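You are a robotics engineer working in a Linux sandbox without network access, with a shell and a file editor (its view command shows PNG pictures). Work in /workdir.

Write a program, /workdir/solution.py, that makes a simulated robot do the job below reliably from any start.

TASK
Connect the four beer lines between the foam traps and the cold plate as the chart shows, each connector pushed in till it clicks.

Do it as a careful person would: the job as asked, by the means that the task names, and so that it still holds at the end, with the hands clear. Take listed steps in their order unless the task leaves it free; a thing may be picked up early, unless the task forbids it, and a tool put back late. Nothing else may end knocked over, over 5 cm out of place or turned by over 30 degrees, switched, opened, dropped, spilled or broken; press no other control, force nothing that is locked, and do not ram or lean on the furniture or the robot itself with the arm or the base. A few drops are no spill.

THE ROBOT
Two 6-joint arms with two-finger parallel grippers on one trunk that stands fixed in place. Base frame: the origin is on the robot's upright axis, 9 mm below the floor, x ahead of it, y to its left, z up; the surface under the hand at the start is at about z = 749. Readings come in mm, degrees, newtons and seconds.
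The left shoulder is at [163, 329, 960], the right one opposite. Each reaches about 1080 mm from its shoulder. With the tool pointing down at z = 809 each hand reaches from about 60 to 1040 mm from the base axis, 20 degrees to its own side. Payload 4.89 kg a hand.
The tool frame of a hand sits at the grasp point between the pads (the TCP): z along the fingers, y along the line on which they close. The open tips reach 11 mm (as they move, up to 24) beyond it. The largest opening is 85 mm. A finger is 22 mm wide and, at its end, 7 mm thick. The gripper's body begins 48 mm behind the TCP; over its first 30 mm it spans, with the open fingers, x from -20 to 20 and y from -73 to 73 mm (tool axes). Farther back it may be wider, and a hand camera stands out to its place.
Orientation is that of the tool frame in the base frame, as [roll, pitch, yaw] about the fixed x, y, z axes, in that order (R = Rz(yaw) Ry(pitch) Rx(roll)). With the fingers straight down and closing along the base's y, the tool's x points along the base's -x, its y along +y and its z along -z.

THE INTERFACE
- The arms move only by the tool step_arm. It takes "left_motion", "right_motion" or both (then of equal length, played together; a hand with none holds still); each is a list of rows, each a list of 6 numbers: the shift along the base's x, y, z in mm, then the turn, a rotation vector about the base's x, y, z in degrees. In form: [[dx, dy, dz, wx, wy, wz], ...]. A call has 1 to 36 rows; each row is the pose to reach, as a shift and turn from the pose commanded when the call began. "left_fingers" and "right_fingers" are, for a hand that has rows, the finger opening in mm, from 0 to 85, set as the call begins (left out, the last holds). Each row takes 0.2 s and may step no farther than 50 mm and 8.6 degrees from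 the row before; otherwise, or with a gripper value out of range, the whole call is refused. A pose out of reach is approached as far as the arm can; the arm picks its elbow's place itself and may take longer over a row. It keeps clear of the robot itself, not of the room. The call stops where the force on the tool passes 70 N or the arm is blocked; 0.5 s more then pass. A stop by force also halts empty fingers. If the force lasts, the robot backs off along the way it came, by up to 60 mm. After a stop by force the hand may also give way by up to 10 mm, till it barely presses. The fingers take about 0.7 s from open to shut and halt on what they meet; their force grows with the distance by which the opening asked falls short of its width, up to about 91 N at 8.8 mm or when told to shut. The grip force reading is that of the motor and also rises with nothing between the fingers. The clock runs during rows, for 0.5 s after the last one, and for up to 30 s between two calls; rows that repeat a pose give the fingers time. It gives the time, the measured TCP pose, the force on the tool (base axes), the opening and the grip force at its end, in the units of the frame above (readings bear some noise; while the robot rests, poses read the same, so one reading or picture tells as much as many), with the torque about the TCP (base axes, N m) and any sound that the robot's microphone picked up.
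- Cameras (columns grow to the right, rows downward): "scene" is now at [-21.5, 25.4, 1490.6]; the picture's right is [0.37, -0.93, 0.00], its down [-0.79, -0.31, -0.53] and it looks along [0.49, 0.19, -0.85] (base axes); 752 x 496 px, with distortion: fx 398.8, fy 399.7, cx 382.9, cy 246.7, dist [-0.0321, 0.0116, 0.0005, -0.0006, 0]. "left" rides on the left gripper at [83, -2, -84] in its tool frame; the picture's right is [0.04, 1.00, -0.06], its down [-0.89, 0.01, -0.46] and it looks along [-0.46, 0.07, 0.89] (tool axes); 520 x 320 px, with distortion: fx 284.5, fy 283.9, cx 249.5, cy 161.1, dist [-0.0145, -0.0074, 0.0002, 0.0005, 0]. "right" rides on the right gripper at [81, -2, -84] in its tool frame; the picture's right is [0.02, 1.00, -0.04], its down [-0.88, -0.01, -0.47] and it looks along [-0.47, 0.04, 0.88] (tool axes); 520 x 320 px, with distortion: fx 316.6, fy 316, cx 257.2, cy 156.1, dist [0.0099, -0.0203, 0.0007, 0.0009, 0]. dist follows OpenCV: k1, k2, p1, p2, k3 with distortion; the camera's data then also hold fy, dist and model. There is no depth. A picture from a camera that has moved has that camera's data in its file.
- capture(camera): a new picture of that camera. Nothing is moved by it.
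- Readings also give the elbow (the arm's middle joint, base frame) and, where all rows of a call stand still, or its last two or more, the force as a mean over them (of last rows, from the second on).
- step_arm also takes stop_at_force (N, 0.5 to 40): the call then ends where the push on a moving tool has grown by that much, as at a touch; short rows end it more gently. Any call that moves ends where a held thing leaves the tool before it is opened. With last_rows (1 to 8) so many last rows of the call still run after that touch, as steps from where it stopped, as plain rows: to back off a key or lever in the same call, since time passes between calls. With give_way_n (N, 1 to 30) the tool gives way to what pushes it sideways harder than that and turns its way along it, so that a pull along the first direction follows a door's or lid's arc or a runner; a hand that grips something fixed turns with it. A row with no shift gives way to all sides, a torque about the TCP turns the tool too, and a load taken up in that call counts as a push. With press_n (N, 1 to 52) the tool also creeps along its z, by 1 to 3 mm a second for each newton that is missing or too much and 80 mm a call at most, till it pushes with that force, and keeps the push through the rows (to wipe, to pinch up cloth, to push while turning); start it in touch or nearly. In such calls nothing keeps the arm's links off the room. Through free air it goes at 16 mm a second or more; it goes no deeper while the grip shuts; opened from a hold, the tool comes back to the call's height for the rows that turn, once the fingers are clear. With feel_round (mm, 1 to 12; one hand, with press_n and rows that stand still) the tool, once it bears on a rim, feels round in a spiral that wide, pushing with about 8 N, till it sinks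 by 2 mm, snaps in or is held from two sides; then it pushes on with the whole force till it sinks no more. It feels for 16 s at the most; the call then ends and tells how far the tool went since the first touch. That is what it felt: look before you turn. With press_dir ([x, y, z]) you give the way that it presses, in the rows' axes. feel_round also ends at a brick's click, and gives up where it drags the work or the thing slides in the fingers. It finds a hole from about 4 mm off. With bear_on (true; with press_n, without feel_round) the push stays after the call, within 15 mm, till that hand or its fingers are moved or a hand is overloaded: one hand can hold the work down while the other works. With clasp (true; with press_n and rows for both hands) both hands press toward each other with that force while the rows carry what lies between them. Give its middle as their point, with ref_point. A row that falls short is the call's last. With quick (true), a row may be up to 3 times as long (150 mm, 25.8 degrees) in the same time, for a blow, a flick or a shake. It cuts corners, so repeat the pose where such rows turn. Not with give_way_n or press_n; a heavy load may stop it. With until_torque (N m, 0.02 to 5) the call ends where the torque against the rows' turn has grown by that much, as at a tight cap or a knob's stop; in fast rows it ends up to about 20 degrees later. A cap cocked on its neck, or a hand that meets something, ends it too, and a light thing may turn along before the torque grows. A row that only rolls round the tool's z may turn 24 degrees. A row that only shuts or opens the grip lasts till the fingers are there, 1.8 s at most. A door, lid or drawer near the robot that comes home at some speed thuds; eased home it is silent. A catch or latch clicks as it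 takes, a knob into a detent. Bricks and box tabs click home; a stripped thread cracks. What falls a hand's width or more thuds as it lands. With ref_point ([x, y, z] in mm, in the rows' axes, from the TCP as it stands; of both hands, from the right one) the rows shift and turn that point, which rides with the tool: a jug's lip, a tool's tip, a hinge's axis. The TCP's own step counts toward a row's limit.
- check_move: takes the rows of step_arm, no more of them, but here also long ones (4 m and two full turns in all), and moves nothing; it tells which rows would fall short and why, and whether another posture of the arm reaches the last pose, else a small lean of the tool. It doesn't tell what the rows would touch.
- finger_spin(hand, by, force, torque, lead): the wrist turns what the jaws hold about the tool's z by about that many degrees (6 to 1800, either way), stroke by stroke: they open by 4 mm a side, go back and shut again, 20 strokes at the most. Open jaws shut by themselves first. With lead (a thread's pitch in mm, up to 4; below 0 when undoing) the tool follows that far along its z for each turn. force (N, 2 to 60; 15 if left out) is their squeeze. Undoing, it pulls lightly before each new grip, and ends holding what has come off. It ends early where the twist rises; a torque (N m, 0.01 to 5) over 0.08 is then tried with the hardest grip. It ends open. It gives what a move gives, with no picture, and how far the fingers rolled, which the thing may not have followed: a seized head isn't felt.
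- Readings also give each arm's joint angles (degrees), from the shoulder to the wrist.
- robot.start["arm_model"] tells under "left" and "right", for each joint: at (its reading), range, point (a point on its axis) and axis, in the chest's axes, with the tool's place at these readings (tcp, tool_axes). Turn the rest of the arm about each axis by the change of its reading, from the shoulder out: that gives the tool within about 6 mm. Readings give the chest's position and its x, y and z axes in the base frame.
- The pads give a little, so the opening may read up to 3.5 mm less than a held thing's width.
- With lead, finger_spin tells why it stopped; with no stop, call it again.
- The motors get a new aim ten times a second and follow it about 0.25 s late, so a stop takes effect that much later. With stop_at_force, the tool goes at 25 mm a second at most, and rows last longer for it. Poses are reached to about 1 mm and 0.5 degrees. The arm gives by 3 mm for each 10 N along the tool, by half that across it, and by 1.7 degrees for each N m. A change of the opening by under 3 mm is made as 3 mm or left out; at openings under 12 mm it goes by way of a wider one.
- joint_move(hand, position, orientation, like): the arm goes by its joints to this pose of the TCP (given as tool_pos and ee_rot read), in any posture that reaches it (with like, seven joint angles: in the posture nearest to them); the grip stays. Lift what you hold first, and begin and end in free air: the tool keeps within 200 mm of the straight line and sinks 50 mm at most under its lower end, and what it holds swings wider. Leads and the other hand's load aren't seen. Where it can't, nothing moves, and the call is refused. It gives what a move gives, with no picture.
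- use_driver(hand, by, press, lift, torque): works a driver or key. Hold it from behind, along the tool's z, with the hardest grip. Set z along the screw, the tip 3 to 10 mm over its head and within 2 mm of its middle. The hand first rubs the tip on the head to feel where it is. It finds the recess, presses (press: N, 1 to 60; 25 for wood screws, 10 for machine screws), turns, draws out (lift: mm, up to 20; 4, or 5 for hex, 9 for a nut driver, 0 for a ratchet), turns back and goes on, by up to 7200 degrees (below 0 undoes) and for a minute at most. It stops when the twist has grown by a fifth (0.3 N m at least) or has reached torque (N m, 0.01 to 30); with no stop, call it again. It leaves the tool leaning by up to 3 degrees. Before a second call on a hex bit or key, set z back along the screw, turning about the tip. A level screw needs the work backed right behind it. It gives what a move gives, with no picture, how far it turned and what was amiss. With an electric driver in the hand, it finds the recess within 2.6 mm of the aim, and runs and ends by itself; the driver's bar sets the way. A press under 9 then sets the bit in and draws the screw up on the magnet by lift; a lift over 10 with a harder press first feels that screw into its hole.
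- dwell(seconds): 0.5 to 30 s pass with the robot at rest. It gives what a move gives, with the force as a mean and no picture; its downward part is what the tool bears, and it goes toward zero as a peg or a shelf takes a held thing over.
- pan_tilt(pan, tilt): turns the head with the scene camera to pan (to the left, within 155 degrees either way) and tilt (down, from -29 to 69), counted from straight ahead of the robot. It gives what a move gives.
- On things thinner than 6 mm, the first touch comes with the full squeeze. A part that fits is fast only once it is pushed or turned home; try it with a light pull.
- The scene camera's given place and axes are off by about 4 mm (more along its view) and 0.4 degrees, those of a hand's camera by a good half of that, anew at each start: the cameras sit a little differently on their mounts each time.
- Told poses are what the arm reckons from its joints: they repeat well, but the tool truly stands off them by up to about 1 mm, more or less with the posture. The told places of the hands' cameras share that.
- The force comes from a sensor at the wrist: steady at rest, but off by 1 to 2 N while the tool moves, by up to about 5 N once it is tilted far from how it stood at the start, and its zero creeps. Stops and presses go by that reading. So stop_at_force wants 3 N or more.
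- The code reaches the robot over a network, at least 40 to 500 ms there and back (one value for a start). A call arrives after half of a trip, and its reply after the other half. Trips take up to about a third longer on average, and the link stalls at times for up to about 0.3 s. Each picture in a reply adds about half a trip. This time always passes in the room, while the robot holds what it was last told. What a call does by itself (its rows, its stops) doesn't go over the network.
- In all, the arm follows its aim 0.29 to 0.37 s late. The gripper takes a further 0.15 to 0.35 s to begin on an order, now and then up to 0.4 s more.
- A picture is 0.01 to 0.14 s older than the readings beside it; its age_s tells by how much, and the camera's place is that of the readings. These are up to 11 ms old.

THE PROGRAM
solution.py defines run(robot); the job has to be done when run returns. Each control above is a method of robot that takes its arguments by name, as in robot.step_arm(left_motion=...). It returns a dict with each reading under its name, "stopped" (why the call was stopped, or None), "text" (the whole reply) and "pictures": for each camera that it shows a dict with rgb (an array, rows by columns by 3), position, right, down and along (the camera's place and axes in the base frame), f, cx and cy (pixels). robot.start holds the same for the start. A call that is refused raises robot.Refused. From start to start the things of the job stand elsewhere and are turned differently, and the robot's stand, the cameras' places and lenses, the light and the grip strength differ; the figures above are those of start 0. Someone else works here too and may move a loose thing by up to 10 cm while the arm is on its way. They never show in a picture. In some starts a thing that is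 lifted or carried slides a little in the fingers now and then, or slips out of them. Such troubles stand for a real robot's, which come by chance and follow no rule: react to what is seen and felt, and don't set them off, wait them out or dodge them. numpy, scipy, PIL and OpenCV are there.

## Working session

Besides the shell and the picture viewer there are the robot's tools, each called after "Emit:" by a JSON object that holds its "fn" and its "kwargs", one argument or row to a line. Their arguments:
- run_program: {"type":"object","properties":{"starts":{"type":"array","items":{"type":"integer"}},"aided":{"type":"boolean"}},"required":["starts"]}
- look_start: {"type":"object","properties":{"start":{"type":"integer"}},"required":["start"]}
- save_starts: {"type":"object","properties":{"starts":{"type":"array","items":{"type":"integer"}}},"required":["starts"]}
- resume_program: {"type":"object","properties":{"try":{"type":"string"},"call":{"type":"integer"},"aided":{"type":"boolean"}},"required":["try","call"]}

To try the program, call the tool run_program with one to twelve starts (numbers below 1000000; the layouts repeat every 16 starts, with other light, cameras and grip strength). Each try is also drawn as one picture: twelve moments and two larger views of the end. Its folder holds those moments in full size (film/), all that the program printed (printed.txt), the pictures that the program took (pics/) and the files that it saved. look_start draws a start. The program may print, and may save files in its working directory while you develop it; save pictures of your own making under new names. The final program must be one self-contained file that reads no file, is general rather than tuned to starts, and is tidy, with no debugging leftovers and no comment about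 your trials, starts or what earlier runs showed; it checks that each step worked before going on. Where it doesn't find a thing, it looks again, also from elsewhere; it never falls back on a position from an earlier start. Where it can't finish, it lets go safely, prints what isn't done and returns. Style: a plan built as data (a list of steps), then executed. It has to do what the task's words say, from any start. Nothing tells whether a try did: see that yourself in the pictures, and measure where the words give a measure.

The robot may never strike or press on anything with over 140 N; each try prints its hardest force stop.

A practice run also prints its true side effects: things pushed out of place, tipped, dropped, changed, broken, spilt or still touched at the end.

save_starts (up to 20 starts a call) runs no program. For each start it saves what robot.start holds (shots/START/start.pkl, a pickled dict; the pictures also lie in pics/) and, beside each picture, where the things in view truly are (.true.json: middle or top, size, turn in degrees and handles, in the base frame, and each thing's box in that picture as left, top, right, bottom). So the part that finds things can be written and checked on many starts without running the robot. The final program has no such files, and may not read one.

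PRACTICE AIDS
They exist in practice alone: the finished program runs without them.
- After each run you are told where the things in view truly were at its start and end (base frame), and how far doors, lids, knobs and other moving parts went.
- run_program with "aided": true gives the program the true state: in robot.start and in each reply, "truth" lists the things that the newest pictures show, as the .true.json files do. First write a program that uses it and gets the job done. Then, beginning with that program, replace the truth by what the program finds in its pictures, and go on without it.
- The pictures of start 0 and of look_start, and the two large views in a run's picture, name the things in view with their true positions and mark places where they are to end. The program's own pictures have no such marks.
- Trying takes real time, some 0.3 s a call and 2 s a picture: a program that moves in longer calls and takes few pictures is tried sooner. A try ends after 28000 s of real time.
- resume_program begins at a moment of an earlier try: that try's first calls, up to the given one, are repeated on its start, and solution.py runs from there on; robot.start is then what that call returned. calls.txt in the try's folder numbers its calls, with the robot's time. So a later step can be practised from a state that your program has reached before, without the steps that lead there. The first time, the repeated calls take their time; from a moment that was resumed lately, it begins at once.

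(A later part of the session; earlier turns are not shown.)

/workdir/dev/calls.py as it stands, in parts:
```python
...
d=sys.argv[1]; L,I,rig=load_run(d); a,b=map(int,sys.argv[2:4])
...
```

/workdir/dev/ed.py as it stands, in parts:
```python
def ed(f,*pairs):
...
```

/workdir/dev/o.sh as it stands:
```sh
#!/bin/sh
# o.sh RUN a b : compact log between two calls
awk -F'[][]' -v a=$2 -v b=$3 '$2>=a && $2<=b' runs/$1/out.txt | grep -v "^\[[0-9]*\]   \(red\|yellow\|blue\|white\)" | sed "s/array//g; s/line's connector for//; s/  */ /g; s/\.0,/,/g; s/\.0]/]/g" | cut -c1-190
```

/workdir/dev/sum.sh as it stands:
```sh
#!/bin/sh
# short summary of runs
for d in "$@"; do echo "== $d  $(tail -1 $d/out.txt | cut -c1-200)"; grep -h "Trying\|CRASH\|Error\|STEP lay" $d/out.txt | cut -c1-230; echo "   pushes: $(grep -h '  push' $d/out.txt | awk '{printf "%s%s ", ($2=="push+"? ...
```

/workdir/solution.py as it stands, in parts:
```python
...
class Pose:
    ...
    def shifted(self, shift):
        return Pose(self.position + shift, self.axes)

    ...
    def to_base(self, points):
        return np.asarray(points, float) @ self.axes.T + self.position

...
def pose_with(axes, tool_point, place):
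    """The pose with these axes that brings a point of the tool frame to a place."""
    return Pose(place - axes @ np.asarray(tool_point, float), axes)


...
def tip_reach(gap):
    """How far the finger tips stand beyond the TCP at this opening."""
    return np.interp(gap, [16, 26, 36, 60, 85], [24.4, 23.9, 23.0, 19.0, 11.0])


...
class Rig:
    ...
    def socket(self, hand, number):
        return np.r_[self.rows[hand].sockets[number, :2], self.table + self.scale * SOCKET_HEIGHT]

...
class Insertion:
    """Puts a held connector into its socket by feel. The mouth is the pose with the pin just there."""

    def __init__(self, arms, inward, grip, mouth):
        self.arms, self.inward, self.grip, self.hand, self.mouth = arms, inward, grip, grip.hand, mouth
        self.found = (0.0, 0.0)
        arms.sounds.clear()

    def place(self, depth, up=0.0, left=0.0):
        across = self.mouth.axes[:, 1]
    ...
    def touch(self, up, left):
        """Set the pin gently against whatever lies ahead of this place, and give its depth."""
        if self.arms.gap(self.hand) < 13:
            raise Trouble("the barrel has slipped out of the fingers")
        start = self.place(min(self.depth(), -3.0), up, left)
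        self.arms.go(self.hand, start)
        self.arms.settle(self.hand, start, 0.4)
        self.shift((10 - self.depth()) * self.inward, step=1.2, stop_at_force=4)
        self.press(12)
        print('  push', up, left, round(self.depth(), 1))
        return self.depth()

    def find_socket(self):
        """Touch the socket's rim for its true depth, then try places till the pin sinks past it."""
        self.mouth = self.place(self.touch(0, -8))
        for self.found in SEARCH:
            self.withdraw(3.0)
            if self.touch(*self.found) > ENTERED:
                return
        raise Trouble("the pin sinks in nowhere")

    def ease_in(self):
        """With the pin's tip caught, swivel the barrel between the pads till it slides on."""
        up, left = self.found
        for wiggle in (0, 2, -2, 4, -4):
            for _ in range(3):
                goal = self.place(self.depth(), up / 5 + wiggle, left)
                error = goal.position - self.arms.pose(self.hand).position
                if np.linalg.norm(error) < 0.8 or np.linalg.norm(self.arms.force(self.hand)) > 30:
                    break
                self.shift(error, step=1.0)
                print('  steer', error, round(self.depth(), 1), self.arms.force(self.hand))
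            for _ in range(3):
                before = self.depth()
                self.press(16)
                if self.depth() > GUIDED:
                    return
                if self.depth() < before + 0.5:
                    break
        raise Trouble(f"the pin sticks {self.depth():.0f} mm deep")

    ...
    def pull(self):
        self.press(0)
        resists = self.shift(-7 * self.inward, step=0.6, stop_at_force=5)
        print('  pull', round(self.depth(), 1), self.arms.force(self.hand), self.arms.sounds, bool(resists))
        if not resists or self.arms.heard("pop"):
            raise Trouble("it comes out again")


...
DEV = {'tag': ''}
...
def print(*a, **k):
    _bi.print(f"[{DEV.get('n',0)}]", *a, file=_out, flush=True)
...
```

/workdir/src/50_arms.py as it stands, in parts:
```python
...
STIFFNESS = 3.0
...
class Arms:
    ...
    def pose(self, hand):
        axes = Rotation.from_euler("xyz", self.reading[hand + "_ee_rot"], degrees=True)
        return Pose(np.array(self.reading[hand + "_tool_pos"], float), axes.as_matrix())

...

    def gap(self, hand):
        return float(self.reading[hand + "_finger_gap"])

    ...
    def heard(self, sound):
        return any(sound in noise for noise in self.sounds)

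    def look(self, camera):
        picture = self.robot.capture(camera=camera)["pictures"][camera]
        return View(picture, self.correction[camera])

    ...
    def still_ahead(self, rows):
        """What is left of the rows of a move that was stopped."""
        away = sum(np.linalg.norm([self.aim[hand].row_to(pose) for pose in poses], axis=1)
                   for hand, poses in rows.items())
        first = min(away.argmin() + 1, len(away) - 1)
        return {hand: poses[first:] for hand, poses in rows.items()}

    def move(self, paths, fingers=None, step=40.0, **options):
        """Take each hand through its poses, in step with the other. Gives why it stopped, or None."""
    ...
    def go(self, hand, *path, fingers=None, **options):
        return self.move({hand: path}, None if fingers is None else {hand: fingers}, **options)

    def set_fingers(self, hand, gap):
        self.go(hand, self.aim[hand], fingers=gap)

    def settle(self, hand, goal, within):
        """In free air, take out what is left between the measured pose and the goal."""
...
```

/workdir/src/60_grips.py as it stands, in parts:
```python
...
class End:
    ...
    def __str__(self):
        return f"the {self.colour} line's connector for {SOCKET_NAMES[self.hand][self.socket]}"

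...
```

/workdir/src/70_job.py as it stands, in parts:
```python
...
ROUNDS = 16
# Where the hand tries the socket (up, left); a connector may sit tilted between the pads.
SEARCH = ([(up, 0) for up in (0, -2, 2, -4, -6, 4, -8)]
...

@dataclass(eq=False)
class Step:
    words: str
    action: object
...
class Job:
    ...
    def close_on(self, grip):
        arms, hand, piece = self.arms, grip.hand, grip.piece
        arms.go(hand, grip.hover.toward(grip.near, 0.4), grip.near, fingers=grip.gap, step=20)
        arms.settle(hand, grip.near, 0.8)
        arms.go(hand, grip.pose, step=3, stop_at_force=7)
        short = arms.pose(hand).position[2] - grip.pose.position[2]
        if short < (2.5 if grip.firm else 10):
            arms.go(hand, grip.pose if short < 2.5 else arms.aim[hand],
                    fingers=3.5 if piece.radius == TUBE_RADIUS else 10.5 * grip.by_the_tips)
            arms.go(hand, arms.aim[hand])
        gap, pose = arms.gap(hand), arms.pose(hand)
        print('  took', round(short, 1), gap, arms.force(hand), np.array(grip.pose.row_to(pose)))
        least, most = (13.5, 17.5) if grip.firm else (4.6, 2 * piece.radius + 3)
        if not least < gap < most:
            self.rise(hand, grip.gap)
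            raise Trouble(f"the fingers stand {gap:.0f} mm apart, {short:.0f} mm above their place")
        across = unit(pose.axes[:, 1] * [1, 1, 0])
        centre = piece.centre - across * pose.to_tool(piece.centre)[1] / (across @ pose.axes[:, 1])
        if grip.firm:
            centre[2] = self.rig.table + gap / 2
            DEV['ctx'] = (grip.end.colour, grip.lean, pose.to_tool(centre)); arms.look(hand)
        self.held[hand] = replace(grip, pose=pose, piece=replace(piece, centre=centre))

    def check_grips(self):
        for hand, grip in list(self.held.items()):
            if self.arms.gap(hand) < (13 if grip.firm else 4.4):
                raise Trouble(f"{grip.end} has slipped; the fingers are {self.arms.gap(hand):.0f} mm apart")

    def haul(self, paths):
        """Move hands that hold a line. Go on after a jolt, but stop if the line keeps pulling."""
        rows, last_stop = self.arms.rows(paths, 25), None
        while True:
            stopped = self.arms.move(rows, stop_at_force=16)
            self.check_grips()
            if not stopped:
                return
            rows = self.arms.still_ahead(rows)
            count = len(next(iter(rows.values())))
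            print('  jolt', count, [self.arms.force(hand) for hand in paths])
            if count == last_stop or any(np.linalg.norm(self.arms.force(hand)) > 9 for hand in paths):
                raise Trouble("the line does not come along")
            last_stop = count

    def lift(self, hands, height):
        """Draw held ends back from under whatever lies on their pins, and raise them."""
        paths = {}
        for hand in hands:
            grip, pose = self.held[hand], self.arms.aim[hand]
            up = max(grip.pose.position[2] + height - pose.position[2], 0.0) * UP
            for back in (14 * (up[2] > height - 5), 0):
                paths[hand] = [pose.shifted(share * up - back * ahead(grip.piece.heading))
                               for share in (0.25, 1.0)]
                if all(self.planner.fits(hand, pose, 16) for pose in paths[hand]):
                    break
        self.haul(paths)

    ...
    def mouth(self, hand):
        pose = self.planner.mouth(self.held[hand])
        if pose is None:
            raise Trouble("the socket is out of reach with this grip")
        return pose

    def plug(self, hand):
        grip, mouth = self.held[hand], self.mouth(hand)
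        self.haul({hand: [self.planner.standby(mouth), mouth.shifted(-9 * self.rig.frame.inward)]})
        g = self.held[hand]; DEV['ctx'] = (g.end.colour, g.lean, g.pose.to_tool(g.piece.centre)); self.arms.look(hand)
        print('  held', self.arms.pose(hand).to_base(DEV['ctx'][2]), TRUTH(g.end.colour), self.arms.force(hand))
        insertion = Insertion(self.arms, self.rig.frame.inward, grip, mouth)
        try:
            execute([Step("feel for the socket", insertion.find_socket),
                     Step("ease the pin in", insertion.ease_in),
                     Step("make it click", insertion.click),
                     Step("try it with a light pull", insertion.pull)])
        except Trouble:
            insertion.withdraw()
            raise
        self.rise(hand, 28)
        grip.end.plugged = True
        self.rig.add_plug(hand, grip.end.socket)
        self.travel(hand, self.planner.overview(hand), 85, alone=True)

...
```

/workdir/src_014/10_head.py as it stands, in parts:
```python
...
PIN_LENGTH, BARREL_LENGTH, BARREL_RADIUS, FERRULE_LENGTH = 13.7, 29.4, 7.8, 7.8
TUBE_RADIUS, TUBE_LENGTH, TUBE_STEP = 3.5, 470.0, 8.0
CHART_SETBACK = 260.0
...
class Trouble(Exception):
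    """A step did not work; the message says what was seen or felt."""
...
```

```bash
cd /workdir && python3 - <<'EOF'
import pickle,glob,collections
c=collections.Counter()
for f in sorted(glob.glob('runs/01[0-9]*/info.pkl')):
    I=pickle.load(open(f,'rb'))
    for k in I['calls']:
        h=k['read'].get('heard')
        if h:
            c[str(h)]+=1
            if 'snap' not in str(h): print(f[5:-9],k['n'],h,k['stack'][:3])
print(c)
EOF
cat > src/65_insertion.py <<'EOF'
# ----------------------------------------------------------------------------------- insertion

# Where the hand tries the socket (up, left); a connector may sit tilted between the pads.
SEARCH = ([(up, 0) for up in (0, -2, 2, -4, -6, 4, -8)]
          + list(itertools.product((-1, 1, -3, -5, 3, -7, -9), (1.5, -1.5))))
# How deep the pin has to be for the socket to guide it, and to hold it up by itself.
ENTERED, GUIDED = 1.8, 6.5


class Insertion:
    """Puts a held connector into its socket by feel. The mouth is the pose with the pin just there."""

    def __init__(self, arms, inward, grip, mouth):
        self.arms, self.inward, self.grip, self.hand, self.mouth = arms, inward, grip, grip.hand, mouth
        self.found = (0.0, 0.0)
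        self.tare = arms.force(self.hand), arms.torque(self.hand)
        arms.sounds.clear()

    def place(self, depth, up=0.0, left=0.0):
        across = self.mouth.axes[:, 1]
        return self.mouth.shifted(depth * self.inward + up * np.cross(self.inward, across)
                                  + left * across)

    def depth(self):
        return (self.arms.pose(self.hand).position - self.mouth.position) @ self.inward

    def holds_barrel(self):
        return BARREL_GAPS[0] < self.arms.gap(self.hand) < BARREL_GAPS[1]

    def shift(self, shift, **options):
        return self.arms.go(self.hand, self.arms.aim[self.hand].shifted(shift), **options)

    def press(self, wanted):
        """Push with about this force, and give way to what cants the pin in its socket."""
        force = self.arms.force(self.hand) - self.tare[0]
        lever = self.arms.pose(self.hand).position - self.place(4).to_base(self.grip.tip)
        moment = 1000 * (self.arms.torque(self.hand) - self.tare[1]) + np.cross(lever, force)
        canting = np.cross(self.inward, moment) / (BARREL_LENGTH + PIN_LENGTH)
        along = force @ self.inward * self.inward
        sideways = np.clip((0.6 * canting + 0.3 * (force - along)) / STIFFNESS, -2, 2)
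        self.shift((wanted * self.inward + along) / STIFFNESS + sideways, step=2.5)
        print('  push+', wanted, round(self.depth(), 1), self.arms.force(self.hand), self.arms.sounds)

    def press_till_click(self, forces):
        """Push harder and harder, unless the hand gets farther than the pin can."""
        limit = self.depth() + PIN_LENGTH - GUIDED
        for force in forces:
            if not self.arms.heard("snap") and self.depth() < limit:
                self.press(force)
        self.press(0)

    def withdraw(self, clear=8.0):
        back = max(self.depth() + clear, 0.0) * self.inward
        self.arms.go(self.hand, self.arms.pose(self.hand).shifted(-back), step=5)

    def touch(self, up, left):
        """Set the pin gently against whatever lies ahead of this place, and give its depth."""
        if not self.holds_barrel():
            raise Trouble("the barrel has slipped out of the fingers")
        start = self.place(min(self.depth(), -3.0), up, left)
        self.arms.go(self.hand, start)
        self.arms.settle(self.hand, start, 0.4)
        self.shift((10 - self.depth()) * self.inward, step=1.2, stop_at_force=4)
        self.press(12)
        print('  push', up, left, round(self.depth(), 1))
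        return self.depth()

    def find_socket(self):
        """Touch the socket's rim for its true depth, then try places till the pin sinks past it."""
        self.mouth = self.place(self.touch(0, -8))
        for self.found in SEARCH:
            self.withdraw(3.0)
            if self.touch(*self.found) > ENTERED:
                return
        raise Trouble("the pin sinks in nowhere")

    def ease_in(self):
        """With the pin's tip caught, swivel the barrel level between the pads and slide it on."""
        up, left = self.found
        for _ in range(3 * bool(up)):
            error = self.place(self.depth(), up / 3, left).position - self.arms.pose(self.hand).position
            if np.linalg.norm(error) > 0.8 and np.linalg.norm(self.arms.force(self.hand)) < 25:
                self.shift(error, step=1.0)
                print('  steer', round(np.linalg.norm(error), 1), round(self.depth(), 1), self.arms.force(self.hand))
        for force in (16, 16, 16, 16, 20, 20, 20, 20):
            self.press(force)
            if self.depth() > GUIDED:
                return
        raise Trouble(f"the pin sticks {self.depth():.0f} mm deep")

    def change_grip(self, pose, gap):
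        self.arms.set_fingers(self.hand, 24)
        self.arms.go(self.hand, pose, step=5)
        self.arms.settle(self.hand, pose, 0.8)
        self.arms.set_fingers(self.hand, gap)
        print('  gap', self.arms.gap(self.hand), self.arms.force(self.hand), round(self.depth(), 1)); DEV['ctx'] = None; self.arms.look(self.hand)

    def push_home(self):
        """Push by the barrel's sides. Where the pads slide, push on its rear face instead."""
        rear = self.place(-PIN_LENGTH - BARREL_LENGTH).to_base(self.grip.tip)
        behind = pose_with(self.mouth.axes, [-11, 0, tip_reach(0) - 3], rear)
        for n in range(3):
            self.press_till_click((24, 32, 40, 46, 52, 52, 55) * self.holds_barrel() * bool(n or not DEV.get('behind')))
            if self.arms.heard("snap") and self.holds_barrel():
                return
            self.change_grip(behind, 9.5)
            self.shift(18 * self.inward, step=1.7, stop_at_force=10)
            self.press_till_click((20, 30, 38, 45, 50, 55, 55, 60, 60))
            self.change_grip(self.place(GUIDED), 0)
            if not self.holds_barrel():
                raise Trouble("it has dropped out of the socket")

    def pull(self):
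        """A connector that is home resists. If no click was heard, it has to resist more."""
        force = 5 if self.arms.heard("snap") else 16
        resists = self.shift(-10 * self.inward, step=0.6, stop_at_force=force)
        print('  pull', round(self.depth(), 1), self.arms.force(self.hand), self.arms.sounds, bool(resists))
        if not resists or self.arms.heard("pop"):
            raise Trouble("it comes out again")


EOF
PYTHONPATH=dev:$PYTHONPATH python3 - <<'EOF'
from ed import ed
ed('src/70_job.py',
('# Where the hand tries the socket','\n\n@dataclass',''),
('Step("make it click", insertion.click)','Step("push till it clicks", insertion.push_home)'),
('        rows, last_stop = self.arms.rows(paths, 25), None','    def lift(', '''        rows = self.arms.rows(paths, 25)
        for _ in range(3):
            stopped = self.arms.move(rows, stop_at_force=16)
            self.check_grips()
            if not stopped:
                return
            print('  jolt', [self.arms.force(hand) for hand in paths])
            if any(np.linalg.norm(self.arms.force(hand)) > 4 for hand in paths):
                break
            rows = self.arms.still_ahead(rows)
        raise Trouble("the line does not come along")

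'''),
('least, most = (13.5, 17.5) if grip.firm','least, most = BARREL_GAPS if grip.firm'),
('< (13 if grip.firm else 4.4)','< (BARREL_GAPS[0] if grip.firm else 4.4)'))
ed('src/10_head.py',('TUBE_RADIUS, TUBE_LENGTH','BARREL_GAPS = 13.3, 17.5\nTUBE_RADIUS, TUBE_LENGTH'))
ed('src/50_arms.py',('    def gap(self, hand):','''    def torque(self, hand):
        return np.array(self.reading[hand + "_wrist_torque"], float)

    def gap(self, hand):'''))
EOF
cat > dev/ins.py <<'EOF'
"""One line for each insertion of the runs: probes, then force, moments and depth."""
import sys,pickle,re,numpy as np
def ahead(h): return np.array([np.cos(np.radians(h)),np.sin(np.radians(h)),0])
brief='-b' in sys.argv
for run in [a for a in sys.argv[1:] if a[0]!='-']:
    I=pickle.load(open(run+'/info.pkl','rb')); print('==',run); C={c['n']:c for c in I['calls']}; lines=[]
    for l in open(run+'/out.txt'):
        m=re.match(r'\[(\d+)\]\s+(\S+) ?(.*)',l)
        if not m: continue
        n,k,rest=int(m[1]),m[2],m[3]; w=rest.split()
        if k=='held':
            t=re.findall(r'\(\[([^\]]*)\], (\d+)\)',rest); p=np.array(re.findall(r'-?[\d.]+',rest)[:3],float)
            t=min(t,key=lambda a:np.linalg.norm(np.array(eval(a[0]))-p))[1] if t else '?'
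            lines.append([f'{n} t{t}'])
        elif k=='push+':
            c=C[n]; h='left' if 'left_motion' in c['kw'] else 'right'; r=c['read']
            if 'touch' in c['stack'] or (w[0]=='0' and not r.get('heard')): continue
            mid,hd,p=I['rows'][h]; A=np.array([ahead(hd),ahead(hd+90),[0,0,1]]); socks=mid+np.outer([1.5,.5,-.5,-1.5],A[1])*p
            t=np.array(r[h+'_tool_pos']); s=socks[np.linalg.norm(socks-t,axis=1).argmin()]+6*A[0]
            F=np.array(r[h+'_ft_force']); M=A@(np.array(r[h+'_wrist_torque'])+np.cross((t-s)/1000,F)); F=A@F
            lines[-1].append(f"{-F[0]:.0f}N@{w[1]}"+('' if brief else f"({M[1]*100:.0f},{M[2]*100:.0f})")+('S' if r.get('heard') else ''))
        elif k=='push': lines[-1].append(f"<{w[0]},{w[1]}:{w[2]}>".replace(',0:',':').replace('0,-8:',''))
        elif k=='steer': lines[-1].append('st'+w[0])
        elif k=='gap': lines[-1].append('GAP'+w[0])
        elif k=='pull': lines[-1].append('ok' if w[-1]=='True' else 'LOOSE')
        elif k=='Trying' and 'push home' in rest: lines[-1].append('FAIL '+rest.split(': ')[-1])
    for l in lines: print(' '.join(l))
EOF
./build.sh; echo "DEV['behind']=True" >> solution.py; python3 dev/calls.py runs/015_start26 545 575 70| cut -c1-220; dev/ends.sh runs/015_start26 | cut -c1-200; dev/o.sh 015_start26 535 570
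```

```text
013_start6 261 thud, thud ['rise', 'lay_down', 'execute']
014_start8 457 thud ['travel', 'park', 'survey']
015_start26 438 thud ['travel', 'park', 'survey']
015_start26 559 thud ['set_fingers', 'rise', 'lay_down']
015_start26 560 thud, thud ['rise', 'lay_down', 'move_clear']
015_start8 183 thud ['travel', 'park', 'survey']
Counter({'snap': 154, 'thud': 4, 'thud, thud': 2})
1778 solution.py
545 set_fingers/travel r [0. 0. 0. 0. 0. 0.] {'righ': 85.0} -> [-102.9 -168.2  310.8] [ 0.1 -1.1 -0.1] 85.3  
549 travel/see_piece l [-134.    86.7 -180.6    8.4  -16.    68.6] {'left': 36.0} -> [-244.5  234.8  129.9] [ 0.6  0.3 -0.5] 36.7  
551 close_on/take l [  2.2   2.4 -89.    0.    0.   -2.1] {'left': 29.6} -> [-242.9  237.5   41.3] [0.5 0.3 0.3] 29.6  
552 close_on/take l [  0.2   0.2 -16.6   0.2  -0.1  -0.5] {'stop': 7} -> [-242.7  238.2   24.2] [ 1.   0.9 -0.4] 29.6  
553 close_on/take l [ 0.  0.  0. -0.  0.  0.] {'left': 0.0} -> [-242.6  238.3   24.3] [ 0.6  0.1 -0.4] 15.6  
554 close_on/take l [0. 0. 0. 0. 0. 0.] {} -> [-242.7  238.2   24.2] [ 1.9  0.6 -0.1] 15.6  
555 haul/lift l [ -7.  -12.1  54.5   0.    0.    0. ] {'stop': 16} -> [-248.3  224.9   78.9] [ 1.1  0.6 -0.5] 15.6  
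557 haul/lay_down l [ 42.8 -16.7   0.   -0.2  -0.    7.5] {'stop': 16} -> [-203.6  213.5   78.1] [ 0.2  0.2 -0.1] 15.6  
558 lay_down/move_clear l [  0.    0.  -54.3   0.   -0.    0. ] {'stop': 8} -> [-203.5  213.7   24. ] [ 0.7  0.6 -0.6] 15.6  
559 set_fingers/rise l [0. 0. 0. 0. 0. 0.] {'left': 29.6} -> [-203.5  213.7   23.8] [ 0.8  0.5 -0.6] 29.2 thud 
560 rise/lay_down l [ -0.    0.1 100.1   0.    0.    0. ] {} -> [-203.9  213.4  124.7] [-0.1  0.5  0. ] 29.2 thud, thud 
562 travel/park l [ 96.  -60.3 185.3  -9.   15.6 -74. ] {'left': 29.0} -> [-100.9  165.4  309.8] [ 1.1  1.3 -0.9] 29.2  
563 set_fingers/travel l [0. 0. 0. 0. 0. 0.] {'left': 85.0} -> [-101.   165.3  309.9] [ 1.   0.8 -0.6] 85.3  
567 travel/park l [-34.6 -36.1   0.    0.    0.    0. ] {'left': 85.0} -> [-131.3  125.5  310. ] [ 0.9  0.9 -0.9] 85.3  
569 travel/park r [-34.6 -36.1   0.    0.    0.    0. ] {'righ': 85.0} -> [-132.2 -208.   311. ] [ 0.7 -1.2  0.3] 85.3  
573 travel/park l [71.9 11.4  0.   0.   0.   0. ] {'left': 85.0} -> [-61.  145.7 309.5] [ 0.3  0.5 -0.2] 85.3  
575 travel/park r [71.9 11.4  0.   0.   0.   0. ] {'righ': 85.0} -> [ -62.3 -188.1  310.5] [ 0.2 -1.2  0.4] 85.3  
== runs/015_start26
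62 rL -115,264,99 | rR -117,-217,-82 | yL -242,238,68 | yR -227,-223,-71 | bL -76,282,114 | bR -101,-198,-84 | wL -130,229,119 | wR -40,-243,-93
80 rL -115,264,99 | rR -118,-217,-89 | yL -242,238,68 | yR -227,-223,-71 | bL -72,259,112 | bR -169,-205,-92 | wL -130,229,120 | wR -40,-243,-91
145 rL -116,264,99 | rR -118,-217,-89 | yL -242,238,69 | yR -227,-223,-71 | bL -17,98,-7 | bR -205,-168,-65 | wL -130,229,120 | wR -40,-243,-90
246 yL -242,238,69 | yR -227,-223,-70 | bL -17,98,4 | bR -205,-168,-64 | wL -161,236,92 | wR -59,-241,-69
342 yL -242,238,69 | yR -230,-224,-71 | bL -16,97,-1 | bR -225,-192,-67
369 yL -243,238,69 | yR -231,-224,-71 | bL -17,97,-5 | bR -225,-193,-67
392 yL -243,238,69 | yR -231,-224,-71 | bL -16,98,2 | bR -225,-193,-67
415 yL -243,238,68 | yR -231,-224,-71 | bL -16,100,-8 | bR -225,-193,-67
441 yL -243,238,69 | yR -239,-227,-79 | bL -44,334,77 | bR -155,-129,-89
547 yL -244,238,69 | yR -239,-228,-81
565 yL -0 | yR -0
[535] push+ 42 -15.4 [-40.3 4. 4.2] []
[536] push+ 50 -10.7 [-37. 0.9 6.1] ['snap']
[537] push+ 0 -11.6 [-4.3 1.1 -1.4] ['snap']
[538] STEP try it with a light pull
[539] push+ 0 -11.9 [-0.4 0.4 0.2] ['snap']
[540] pull -12.3 [-0.2 -0.3 0.3] ['snap'] True
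[547] plan yellow 17.4 [(11, 1.0), None] [('yellow', 'left', 7.8, 0, 1.2)]
[547] STEP take the yellow PALE
[550] close (([352.5, 464.8, 743.7]), ([2.3, 2.3, 0. ]), -2, 1.49) (0, 29.6, 1.2) [([352, 465, 745], 97), ([299, -4, 743], 91)]
[554] took -0.5 15.6 [ 1.9 0.6 -0.1] [ 0.1 0.4 -0.5 -0.2 0. -0.5]
[554] STEP lay the yellow PALE in the clear
[556] lay [-203.7 213.5 24.2] [ 35.7 -29.2 0. -0. -0. 8. ]
```

Emit:
{"fn": "run_program", "kwargs": {
  "starts": [15,26,9,8],
  "aided": true
}}

```text
start 15: the program ran to its end; ended at 766 s after 476 calls; force stops 0; side effects: none; picture: runs/016_start15/film.png
truly, at the start (base frame, mm): red beer line middle [365.0, 208.0, 745.0]; red connector middle [430.0, 442.0, 749.0], turned 158.0 degrees; red connector middle [370.0, -28.0, 749.0], turned 18.0 degrees; yellow beer line middle [316.0, 226.0, 745.0]; yellow connector middle [327.0, 470.0, 749.0], turned 180.0 degrees; yellow connector middle [317.0, -19.0, 749.0], turned -3.0 degrees; blue beer line middle [487.0, 176.0, 747.0]; blue connector middle [491.0, 421.0, 749.0], turned 0.0 degrees; blue connector middle [495.0, -67.0, 749.0], turned -176.0 degrees; white beer line middle [466.0, 282.0, 750.0]; white connector middle [438.0, 527.0, 749.0], turned 9.0 degrees; white connector middle [500.0, 38.0, 749.0], turned -172.0 degrees; line chart middle [782.0, 172.0, 868.0], turned -73.0 degrees; tweed purse middle [668.0, -141.0, 753.0]; shortbread box middle [563.0, -200.0, 758.0], turned -88.0 degrees; whisky box middle [495.0, -221.0, 758.0], turned -87.0 degrees
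truly, at the end (base frame, mm): red beer line middle [422.0, 226.0, 764.0]; red connector middle [525.0, 386.0, 779.0], turned -95.0 degrees; red connector middle [527.0, 79.0, 779.0], turned -32.0 degrees; yellow beer line middle [406.0, 222.0, 763.0]; yellow connector middle [525.0, 339.0, 779.0], turned 93.0 degrees; yellow connector middle [527.0, 126.0, 779.0], turned 76.0 degrees; blue beer line middle [425.0, 130.0, 761.0]; blue connector middle [525.0, 291.0, 779.0], turned -90.0 degrees; blue connector middle [528.0, -16.0, 779.0], turned -89.0 degrees; white beer line middle [406.0, 137.0, 767.0]; white connector middle [525.0, 244.0, 779.0], turned -90.0 degrees; white connector middle [527.0, 32.0, 779.0], turned -90.0 degrees; whisky box middle [357.0, -174.0, 758.0], turned -93.0 degrees; whisky box middle [418.0, -213.0, 758.0], turned -90.0 degrees; whisky box middle [495.0, -221.0, 758.0], turned -87.0 degrees; shortbread box middle [563.0, -200.0, 758.0], turned -88.0 degrees

start 26: the program ran to its end; ended at 672 s after 541 calls; force stops 0; side effects: none; picture: runs/016_start26/film.png
truly, at the start (base frame, mm): red beer line middle [457.0, 234.0, 739.0]; red connector middle [480.0, 475.0, 743.0], turned 0.0 degrees; red connector middle [420.0, -7.0, 743.0], turned -8.0 degrees; yellow beer line middle [297.0, 236.0, 721.0]; yellow connector middle [354.0, 464.0, 745.0], turned -38.0 degrees; yellow connector middle [312.0, -1.0, 743.0], turned -167.0 degrees; blue beer line middle [480.0, 249.0, 743.0]; blue connector middle [520.0, 489.0, 743.0], turned 19.0 degrees; blue connector middle [438.0, 8.0, 743.0], turned 175.0 degrees; white beer line middle [503.0, 204.0, 741.0]; white connector middle [461.0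, 442.0, 744.0], turned 51.0 degrees; white connector middle [494.0, -41.0, 743.0], turned 172.0 degrees; shortbread box middle [555.0, -148.0, 755.0], turned -116.0 degrees; whisky box middle [463.0, -179.0, 753.0], turned -98.0 degrees; whisky box middle [397.0, -134.0, 753.0], turned -88.0 degrees; tweed purse middle [688.0, -170.0, 747.0]
truly, at the end (base frame, mm): red beer line middle [453.0, 251.0, 754.0]; red connector middle [575.0, 401.0, 775.0], turned 123.0 degrees; red connector middle [538.0, 94.0, 775.0], turned -90.0 degrees; yellow beer line middle [437.0, 246.0, 755.0]; yellow connector middle [569.0, 352.0, 775.0], turned -97.0 degrees; yellow connector middle [544.0, 143.0, 775.0], turned -95.0 degrees; blue beer line middle [418.0, 131.0, 763.0]; blue connector middle [505.0, 344.0, 748.0], turned -30.0 degrees; blue connector middle [323.0, -20.0, 743.0], turned 101.0 degrees; white beer line middle [433.0, 157.0, 760.0]; white connector middle [557.0, 253.0, 775.0], turned -92.0 degrees; white connector middle [532.0, 44.0, 775.0], turned -93.0 degrees; whisky box middle [397.0, -134.0, 753.0], turned -88.0 degrees; whisky box middle [318.0, -220.0, 753.0], turned -60.0 degrees; whisky box middle [463.0, -179.0, 753.0], turned -98.0 degrees; shortbread box middle [555.0, -148.0, 755.0], turned -116.0 degrees

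start 9: the program ran to its end; ended at 1083 s after 648 calls; force stops 1, the hardest at 70 N; side effects: none; picture: runs/016_start9/film.png
truly, at the start (base frame, mm): red beer line middle [760.0, 45.0, 753.0]; red connector middle [800.0, 286.0, 755.0], turned -8.0 degrees; red connector middle [739.0, -197.0, 755.0], turned 180.0 degrees; yellow beer line middle [718.0, 81.0, 751.0]; yellow connector middle [730.0, 321.0, 755.0], turned -1.0 degrees; yellow connector middle [648.0, -153.0, 755.0], turned 156.0 degrees; blue beer line middle [833.0, 28.0, 751.0]; blue connector middle [910.0, 261.0, 755.0], turned 159.0 degrees; blue connector middle [793.0, -210.0, 755.0], turned -173.0 degrees; white beer line middle [792.0, 79.0, 751.0]; white connector middle [870.0, 309.0, 755.0], turned 167.0 degrees; white connector middle [688.0, -143.0, 755.0], turned -33.0 degrees; whisky box middle [631.0, -348.0, 765.0], turned -103.0 degrees; whisky box middle [706.0, -309.0, 765.0], turned -97.0 degrees; whisky box middle [777.0, -336.0, 765.0], turned -98.0 degrees; shortbread box middle [862.0, -314.0, 765.0], turned -92.0 degrees
truly, at the end (base frame, mm): red beer line middle [781.0, 110.0, 765.0]; red connector middle [907.0, 254.0, 785.0], turned -100.0 degrees; red connector middle [861.0, -50.0, 785.0], turned -94.0 degrees; yellow beer line middle [764.0, 109.0, 767.0]; yellow connector middle [900.0, 207.0, 785.0], turned -105.0 degrees; yellow connector middle [869.0, -3.0, 786.0], turned -93.0 degrees; blue beer line middle [766.0, 16.0, 767.0]; blue connector middle [893.0, 160.0, 785.0], turned 85.0 degrees; blue connector middle [847.0, -144.0, 785.0], turned 80.0 degrees; white beer line middle [750.0, 17.0, 766.0]; white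 connector middle [885.0, 113.0, 785.0], turned 120.0 degrees; white connector middle [854.0, -97.0, 785.0], turned -49.0 degrees; whisky box middle [706.0, -309.0, 765.0], turned -97.0 degrees; shortbread box middle [862.0, -314.0, 765.0], turned -92.0 degrees; whisky box middle [777.0, -336.0, 765.0], turned -98.0 degrees; whisky box middle [631.0, -348.0, 765.0], turned -103.0 degrees

start 8: the program ran to its end; ended at 1063 s after 732 calls; force stops 1, the hardest at 70 N; side effects: none; picture: runs/016_start8/film.png
truly, at the start (base frame, mm): red beer line middle [424.0, 174.0, 736.0]; red connector middle [413.0, 418.0, 739.0], turned 0.0 degrees; red connector middle [426.0, -52.0, 742.0], turned 8.0 degrees; yellow beer line middle [323.0, 260.0, 735.0]; yellow connector middle [310.0, 503.0, 739.0], turned 171.0 degrees; yellow connector middle [395.0, 29.0, 739.0], turned 17.0 degrees; blue beer line middle [368.0, 179.0, 737.0]; blue connector middle [344.0, 415.0, 739.0], turned 18.0 degrees; blue connector middle [306.0, -55.0, 739.0], turned 151.0 degrees; white beer line middle [249.0, 174.0, 735.0]; white connector middle [236.0, -70.0, 739.0], turned -6.0 degrees; line chart middle [686.0, 168.0, 873.0], turned -90.0 degrees; whisky box middle [399.0, -200.0, 749.0], turned -90.0 degrees; whisky box middle [329.0, -201.0, 749.0], turned -87.0 degrees
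truly, at the end (base frame, mm): red beer line middle [333.0, 231.0, 753.0]; red connector middle [430.0, 389.0, 770.0], turned 90.0 degrees; red connector middle [436.0, 80.0, 770.0], turned 94.0 degrees; yellow beer line middle [318.0, 247.0, 758.0]; yellow connector middle [431.0, 340.0, 770.0], turned 74.0 degrees; yellow connector middle [435.0, 129.0, 770.0], turned -99.0 degrees; blue beer line middle [334.0, 128.0, 751.0]; blue connector middle [432.0, 291.0, 770.0], turned -89.0 degrees; blue connector middle [438.0, -18.0, 770.0], turned -86.0 degrees; white beer line middle [276.0, 200.0, 736.0]; white connector middle [335.0, 438.0, 740.0], turned 67.0 degrees; white connector middle [228.0, -41.0, 740.0], turned 66.0 degrees; whisky box middle [329.0, -201.0, 749.0], turned -87.0 degrees; whisky box middle [399.0, -200.0, 749.0], turned -90.0 degrees; whisky box middle [259.0, -203.0, 749.0], turned -89.0 degrees; shortbread box middle [479.0, -250.0, 750.0], turned -91.0 degrees
truly, parts that move: brown carton left top flap turns from 90 (shut) to 0 (open) degrees: 0 at the start, 0 to 0 on the way, 0 at the end
```

```bash
cd /workdir && dev/sum.sh runs/016* | grep -v pushes | sed "s/line's connector for//g" | cut -c1-200 | uniq -f1; python3 dev/ins.py runs/016* | cut -c1-520
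```

```text
== runs/016_start15  [476] All four lines are connected as the chart shows.
== runs/016_start26  [541] Stopped: could not connect the lines: there were too many tries. Not connected: the blue  PORTER, the blue  socket 4.
[69] STEP lay the white  CIDER in the clear
[180] STEP lay the blue  socket 4 in the clear
[298] Trying again: could not take the blue  socket 4: the right hand finds no free way
[494] STEP lay the blue  socket 4 in the clear
== runs/016_start8  [732] Stopped: could not connect the lines: there were too many tries. Not connected: the white  CIDER, the white  socket 3.
[71] STEP lay the red  socket 2 in the clear
[89] STEP lay the red  ALE in the clear
[107] Trying again: could not take the red  ALE: the fingers stand 30 mm apart, 6 mm above their place
[120] Trying again: could not take the blue  PORTER: the fingers stand 30 mm apart, 6 mm above their place
[132] Trying again: could not take the red  ALE: the fingers stand 30 mm apart, 7 mm above their place
[252] STEP lay the yellow  PALE in the clear
[270] STEP lay the red  ALE in the clear
[289] STEP lay the yellow  PALE in the clear
[325] STEP lay the yellow  socket 1 in the clear
[611] STEP lay the white  CIDER in the clear
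[699] Trying again: could not push home the white  CIDER: could not ease the pin in: the pin sticks 4 mm deep
[726] STEP lay the white  CIDER in the clear
== runs/016_start9  [648] All four lines are connected as the chart shows.
[63] STEP lay the blue  PORTER in the clear
[207] Trying again: could not take the yellow  socket 1: the fingers stand 30 mm apart, 4 mm above their place
[294] Trying again: could not push home the blue  PORTER: could not push till it clicks: it has dropped out of the socket
[318] STEP lay the blue  PORTER in the clear
== runs/016_start15
82 t90 <5.8> <0:3.7> 6N@6.5(7,-4) 12N@7.7(18,-5) GAP9.2 17N@-16.9(31,-2) 26N@-16.6(37,4) 36N@-16.3(38,2) 27N@-11.1(24,11)S GAP14.8 ok
116 t94 <4.0> <0:0.2> <-2:0.2> <2:0.3> <-4:3.4> st2.7 st2.3 st2.2 8N@7.2(-9,1) GAP8.8 17N@-17.1(23,5) 25N@-16.4(6,4) 36N@-16.2(13,4) 44N@-15.9(25,4) 34N@-10.3(8,7)S GAP15.2 ok
197 t90 <2.2> <0:0.2> <-2:4.3> st2.0 st1.7 st0.9 10N@7.1(-3,5) GAP9.2 17N@-16.3(22,6) 27N@-16.0(23,-2) 36N@-15.6(18,1) 43N@-15.5(18,10) 30N@-9.3(18,-5)S GAP15.2 ok
248 t92 <2.5> <0:3.9> 6N@7.0(1,-1) GAP9.2 15N@-15.6(11,10) 31N@-14.9(15,4) 37N@-14.9(14,2) 42N@-14.6(18,7) 36N@-8.6(10,-2)S GAP15.2 ok
308 t90 <3.1> <0:3.6> 7N@6.7(6,2) GAP8.8 15N@-15.8(24,1) 27N@-15.5(26,-3) 35N@-15.4(21,-1) 45N@-15.2(23,12) 37N@-10.2(19,-5)S GAP15.2 ok
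341 t90 <2.9> <0:4.0> 9N@6.8(-2,2) GAP8.8 13N@-15.8(7,3) 27N@-15.0(18,12) 37N@-14.7(23,5) 29N@-9.8(2,-2)S GAP15.2 ok
399 t90 <3.2> <0:4.0> 7N@6.7(-1,1) GAP9.2 14N@-16.2(21,-1) 27N@-15.5(33,-11) 37N@-15.3(28,-6) 46N@-15.0(38,-5) 34N@-9.8(18,-10)S GAP14.8 ok
438 t90 <4.3> <0:3.3> 7N@6.5(9,7) GAP8.8 14N@-17.7(14,9) 25N@-17.2(17,5) 37N@-16.8(32,4) 34N@-11.6(21,6)S GAP15.2 ok
== runs/016_start26
103 t87 <1.8> <0:3.2> 6N@7.4(1,-2) GAP9.2 15N@-16.9(7,-4) 17N@-13.0(3,-2)S GAP15.6 ok
136 t90 <-0.6> <0:3.2> 6N@6.6(3,0) GAP9.2 13N@-13.6(12,-3) 17N@-8.7(11,-1)S GAP15.6 ok
213 t90 <1.9> <0:6.1> 12N@8.4(-0,5) GAP9.5 19N@-17.2(12,3) 29N@-16.9(22,-9) 34N@-16.3(15,0) 29N@-11.1(9,4)S GAP16.0 ok
251 t90 <1.7> <0:4.6> 7N@7.1(-3,-4) GAP9.2 14N@-15.3(9,-1) 28N@-14.9(18,7) 26N@-10.2(16,3)S GAP16.0 ok
347 t97 <4.2> <0:0.3> <-2:0.5> <2:0.3> <-4:4.0> st3.2 st3.0 st2.6 11N@5.0(3,-4) 9N@8.2(0,-2) GAP9.2 18N@-19.8(25,1) 29N@-19.5(16,-11) 35N@-19.4(13,-2) 26N@-13.5(21,-0)S GAP16.0 ok
402 t91 <2.3> <0:3.6> 6N@7.2(-11,-3) GAP9.2 15N@-16.8(2,-3) 29N@-16.5(22,4) 35N@-16.2(21,7) 42N@-15.9(12,2) 38N@-11.2(6,4)S GAP15.6 ok
== runs/016_start8
159 t90 <2.5> <0:3.1> 9N@5.3(-3,3) 10N@7.3(-1,1) GAP8.8 17N@-17.4(-3,2) 29N@-16.5(28,-2) 34N@-16.4(2,10) 44N@-16.1(24,-6) 48N@-16.0(14,5) 55N@-15.8(18,4) 43N@-10.8(24,-10)S GAP15.6 ok
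201 t90 <2.5> <0:3.2> 12N@4.4(6,1) 14N@4.4(2,-2) 10N@6.9(-4,1) GAP9.2 15N@-18.2(15,-2) 26N@-17.7(21,0) 36N@-17.2(22,-2) 46N@-17.0(34,6) 47N@-16.9(20,-9) 54N@-16.8(27,6) 54N@-16.5(22,-7) 57N@-16.3(26,-4) 59N@-16.1(26,3) -3N@-13.7(8,4)S GAP15.6 ok
360 t94 <4.7> <0:0.0> <-2:3.4> st2.1 st1.8 st1.6 9N@6.1(4,1) 12N@7.5(2,-2) GAP9.2 17N@-18.4(17,-8) 28N@-18.1(24,3) 38N@-17.9(39,2) 43N@-17.5(36,7) 34N@-12.1(19,0)S GAP15.6 ok
406 t90 <3.3> <0:3.9> 6N@6.3(1,0) 13N@7.6(-2,3) GAP8.8 15N@-17.4(9,2) 26N@-16.7(11,1) 37N@-16.4(22,15) 41N@-15.8(15,-2) 38N@-11.1(18,11)S GAP15.6 ok
469 t94 <3.2> <0:-0.0> <-2:3.6> st1.9 st1.6 st1.5 10N@6.1(-1,5) 12N@7.7(3,2) GAP10.4 20N@-18.0(33,-4) 25N@-17.8(27,-3) 37N@-17.6(20,6) 45N@-17.4(30,-3) 46N@-17.0(19,1) 53N@-16.9(26,-2) 56N@-16.8(28,4) 42N@-11.2(18,0)S GAP15.6 ok
520 t102 <3.1> <0:-0.0> <-2:0.1> <2:0.1> <-4:0.5> <-6:1.2> <4:0.1> <-8:3.6> st5.6 st5.2 st4.5 16N@3.7(-8,-4) 15N@4.1(-5,4) 16N@4.7(5,-0) 16N@4.7(1,-0) 12N@7.0(10,-2) GAP8.8 17N@-18.1(23,-0) 28N@-17.8(28,1) 37N@-17.5(22,-6) 43N@-17.3(22,-3) 46N@-16.2(21,2) 52N@-14.9(24,1) 54N@-14.8(19,-0) 4N@-10.2(5,8)S GAP15.6 ok
644 t73 <4.8> <0:0.7> <-2:0.0> <2:1.4> <-4:-0.3> <-6:-0.1> <4:3.7> st2.4 st2.2 st2.1 15N@3.6(11,-3) 14N@4.1(7,-3) 14N@4.2(-3,-2) 18N@4.2(-5,-3) 18N@4.2(-5,-3) 20N@4.3(-13,-4) 21N@4.3(-8,-6) 20N@4.3(-2,4) FAIL the pin sticks 4 mm deep
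== runs/016_start9
118 t90 <3.1> <0:5.8> 11N@7.9(-4,-3) GAP10.0 21N@-16.9(13,-15) 31N@-16.5(16,-14) 37N@-16.5(25,-8) 32N@-11.3(8,8)S GAP15.2 ok
154 t93 <0.9> <0:3.5> 4N@7.0(11,-1) GAP10.0 15N@-15.2(23,-4) 27N@-15.0(29,4) 36N@-14.7(34,2) 26N@-8.9(6,-11)S GAP15.2 ok
239 t92 <4.7> <0:0.7> <-2:1.2> <2:1.0> <-4:1.9> st3.3 st2.9 15N@1.5(16,-14) 13N@1.6(21,-21) 12N@2.3(19,-16) 13N@2.8(20,-10) 16N@3.4(21,-17) 19N@4.2(22,-18) 15N@5.0(26,-15) 7N@8.3(39,-21) GAP10.0 0N@3.2(40,-18) 9N@9.9(44,-13) GAP0.0 FAIL it has dropped out of the socket
353 t97 <2.2> <0:0.9> <-2:5.0> st2.1 st2.0 7N@8.1(6,-5) GAP10.0 18N@-15.3(26,-18) 28N@-14.9(26,-21) 38N@-14.4(34,-25) 43N@-14.2(35,-18) 35N@-10.0(32,2)S GAP15.2 ok
399 t90 <2.1> <0:3.8> 6N@7.0(1,-1) GAP10.0 14N@-15.4(18,-7) 28N@-15.0(25,15) 33N@-14.6(20,-4) 41N@-14.3(24,-2) 48N@-14.2(30,8) 3N@-9.8(10,7)S GAP15.2 ok
482 t90 <2.6> <0:6.0> 10N@8.3(9,-3) GAP10.0 19N@-14.7(25,-5) 30N@-14.4(33,-17) 36N@-14.3(29,-18) 47N@-13.9(33,-30) 47N@-13.5(34,-17) 52N@-13.3(29,-18) 41N@-9.3(24,-24)S GAP15.2 ok
524 t90 <1.3> <0:4.2> 6N@7.4(-4,-2) GAP10.0 17N@-15.7(16,1) 14N@-10.7(13,-11)S GAP15.2 ok
584 t90 <3.1> <0:6.7> 10N@8.4(21,-9) GAP10.0 19N@-15.3(31,-14) 16N@-11.5(28,-9)S GAP15.2 ok
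617 t90 <2.3> <0:4.8> 6N@7.4(2,3) GAP10.0 11N@-13.0(-5,-7) 22N@-10.3(30,2)S GAP15.2 ok
```

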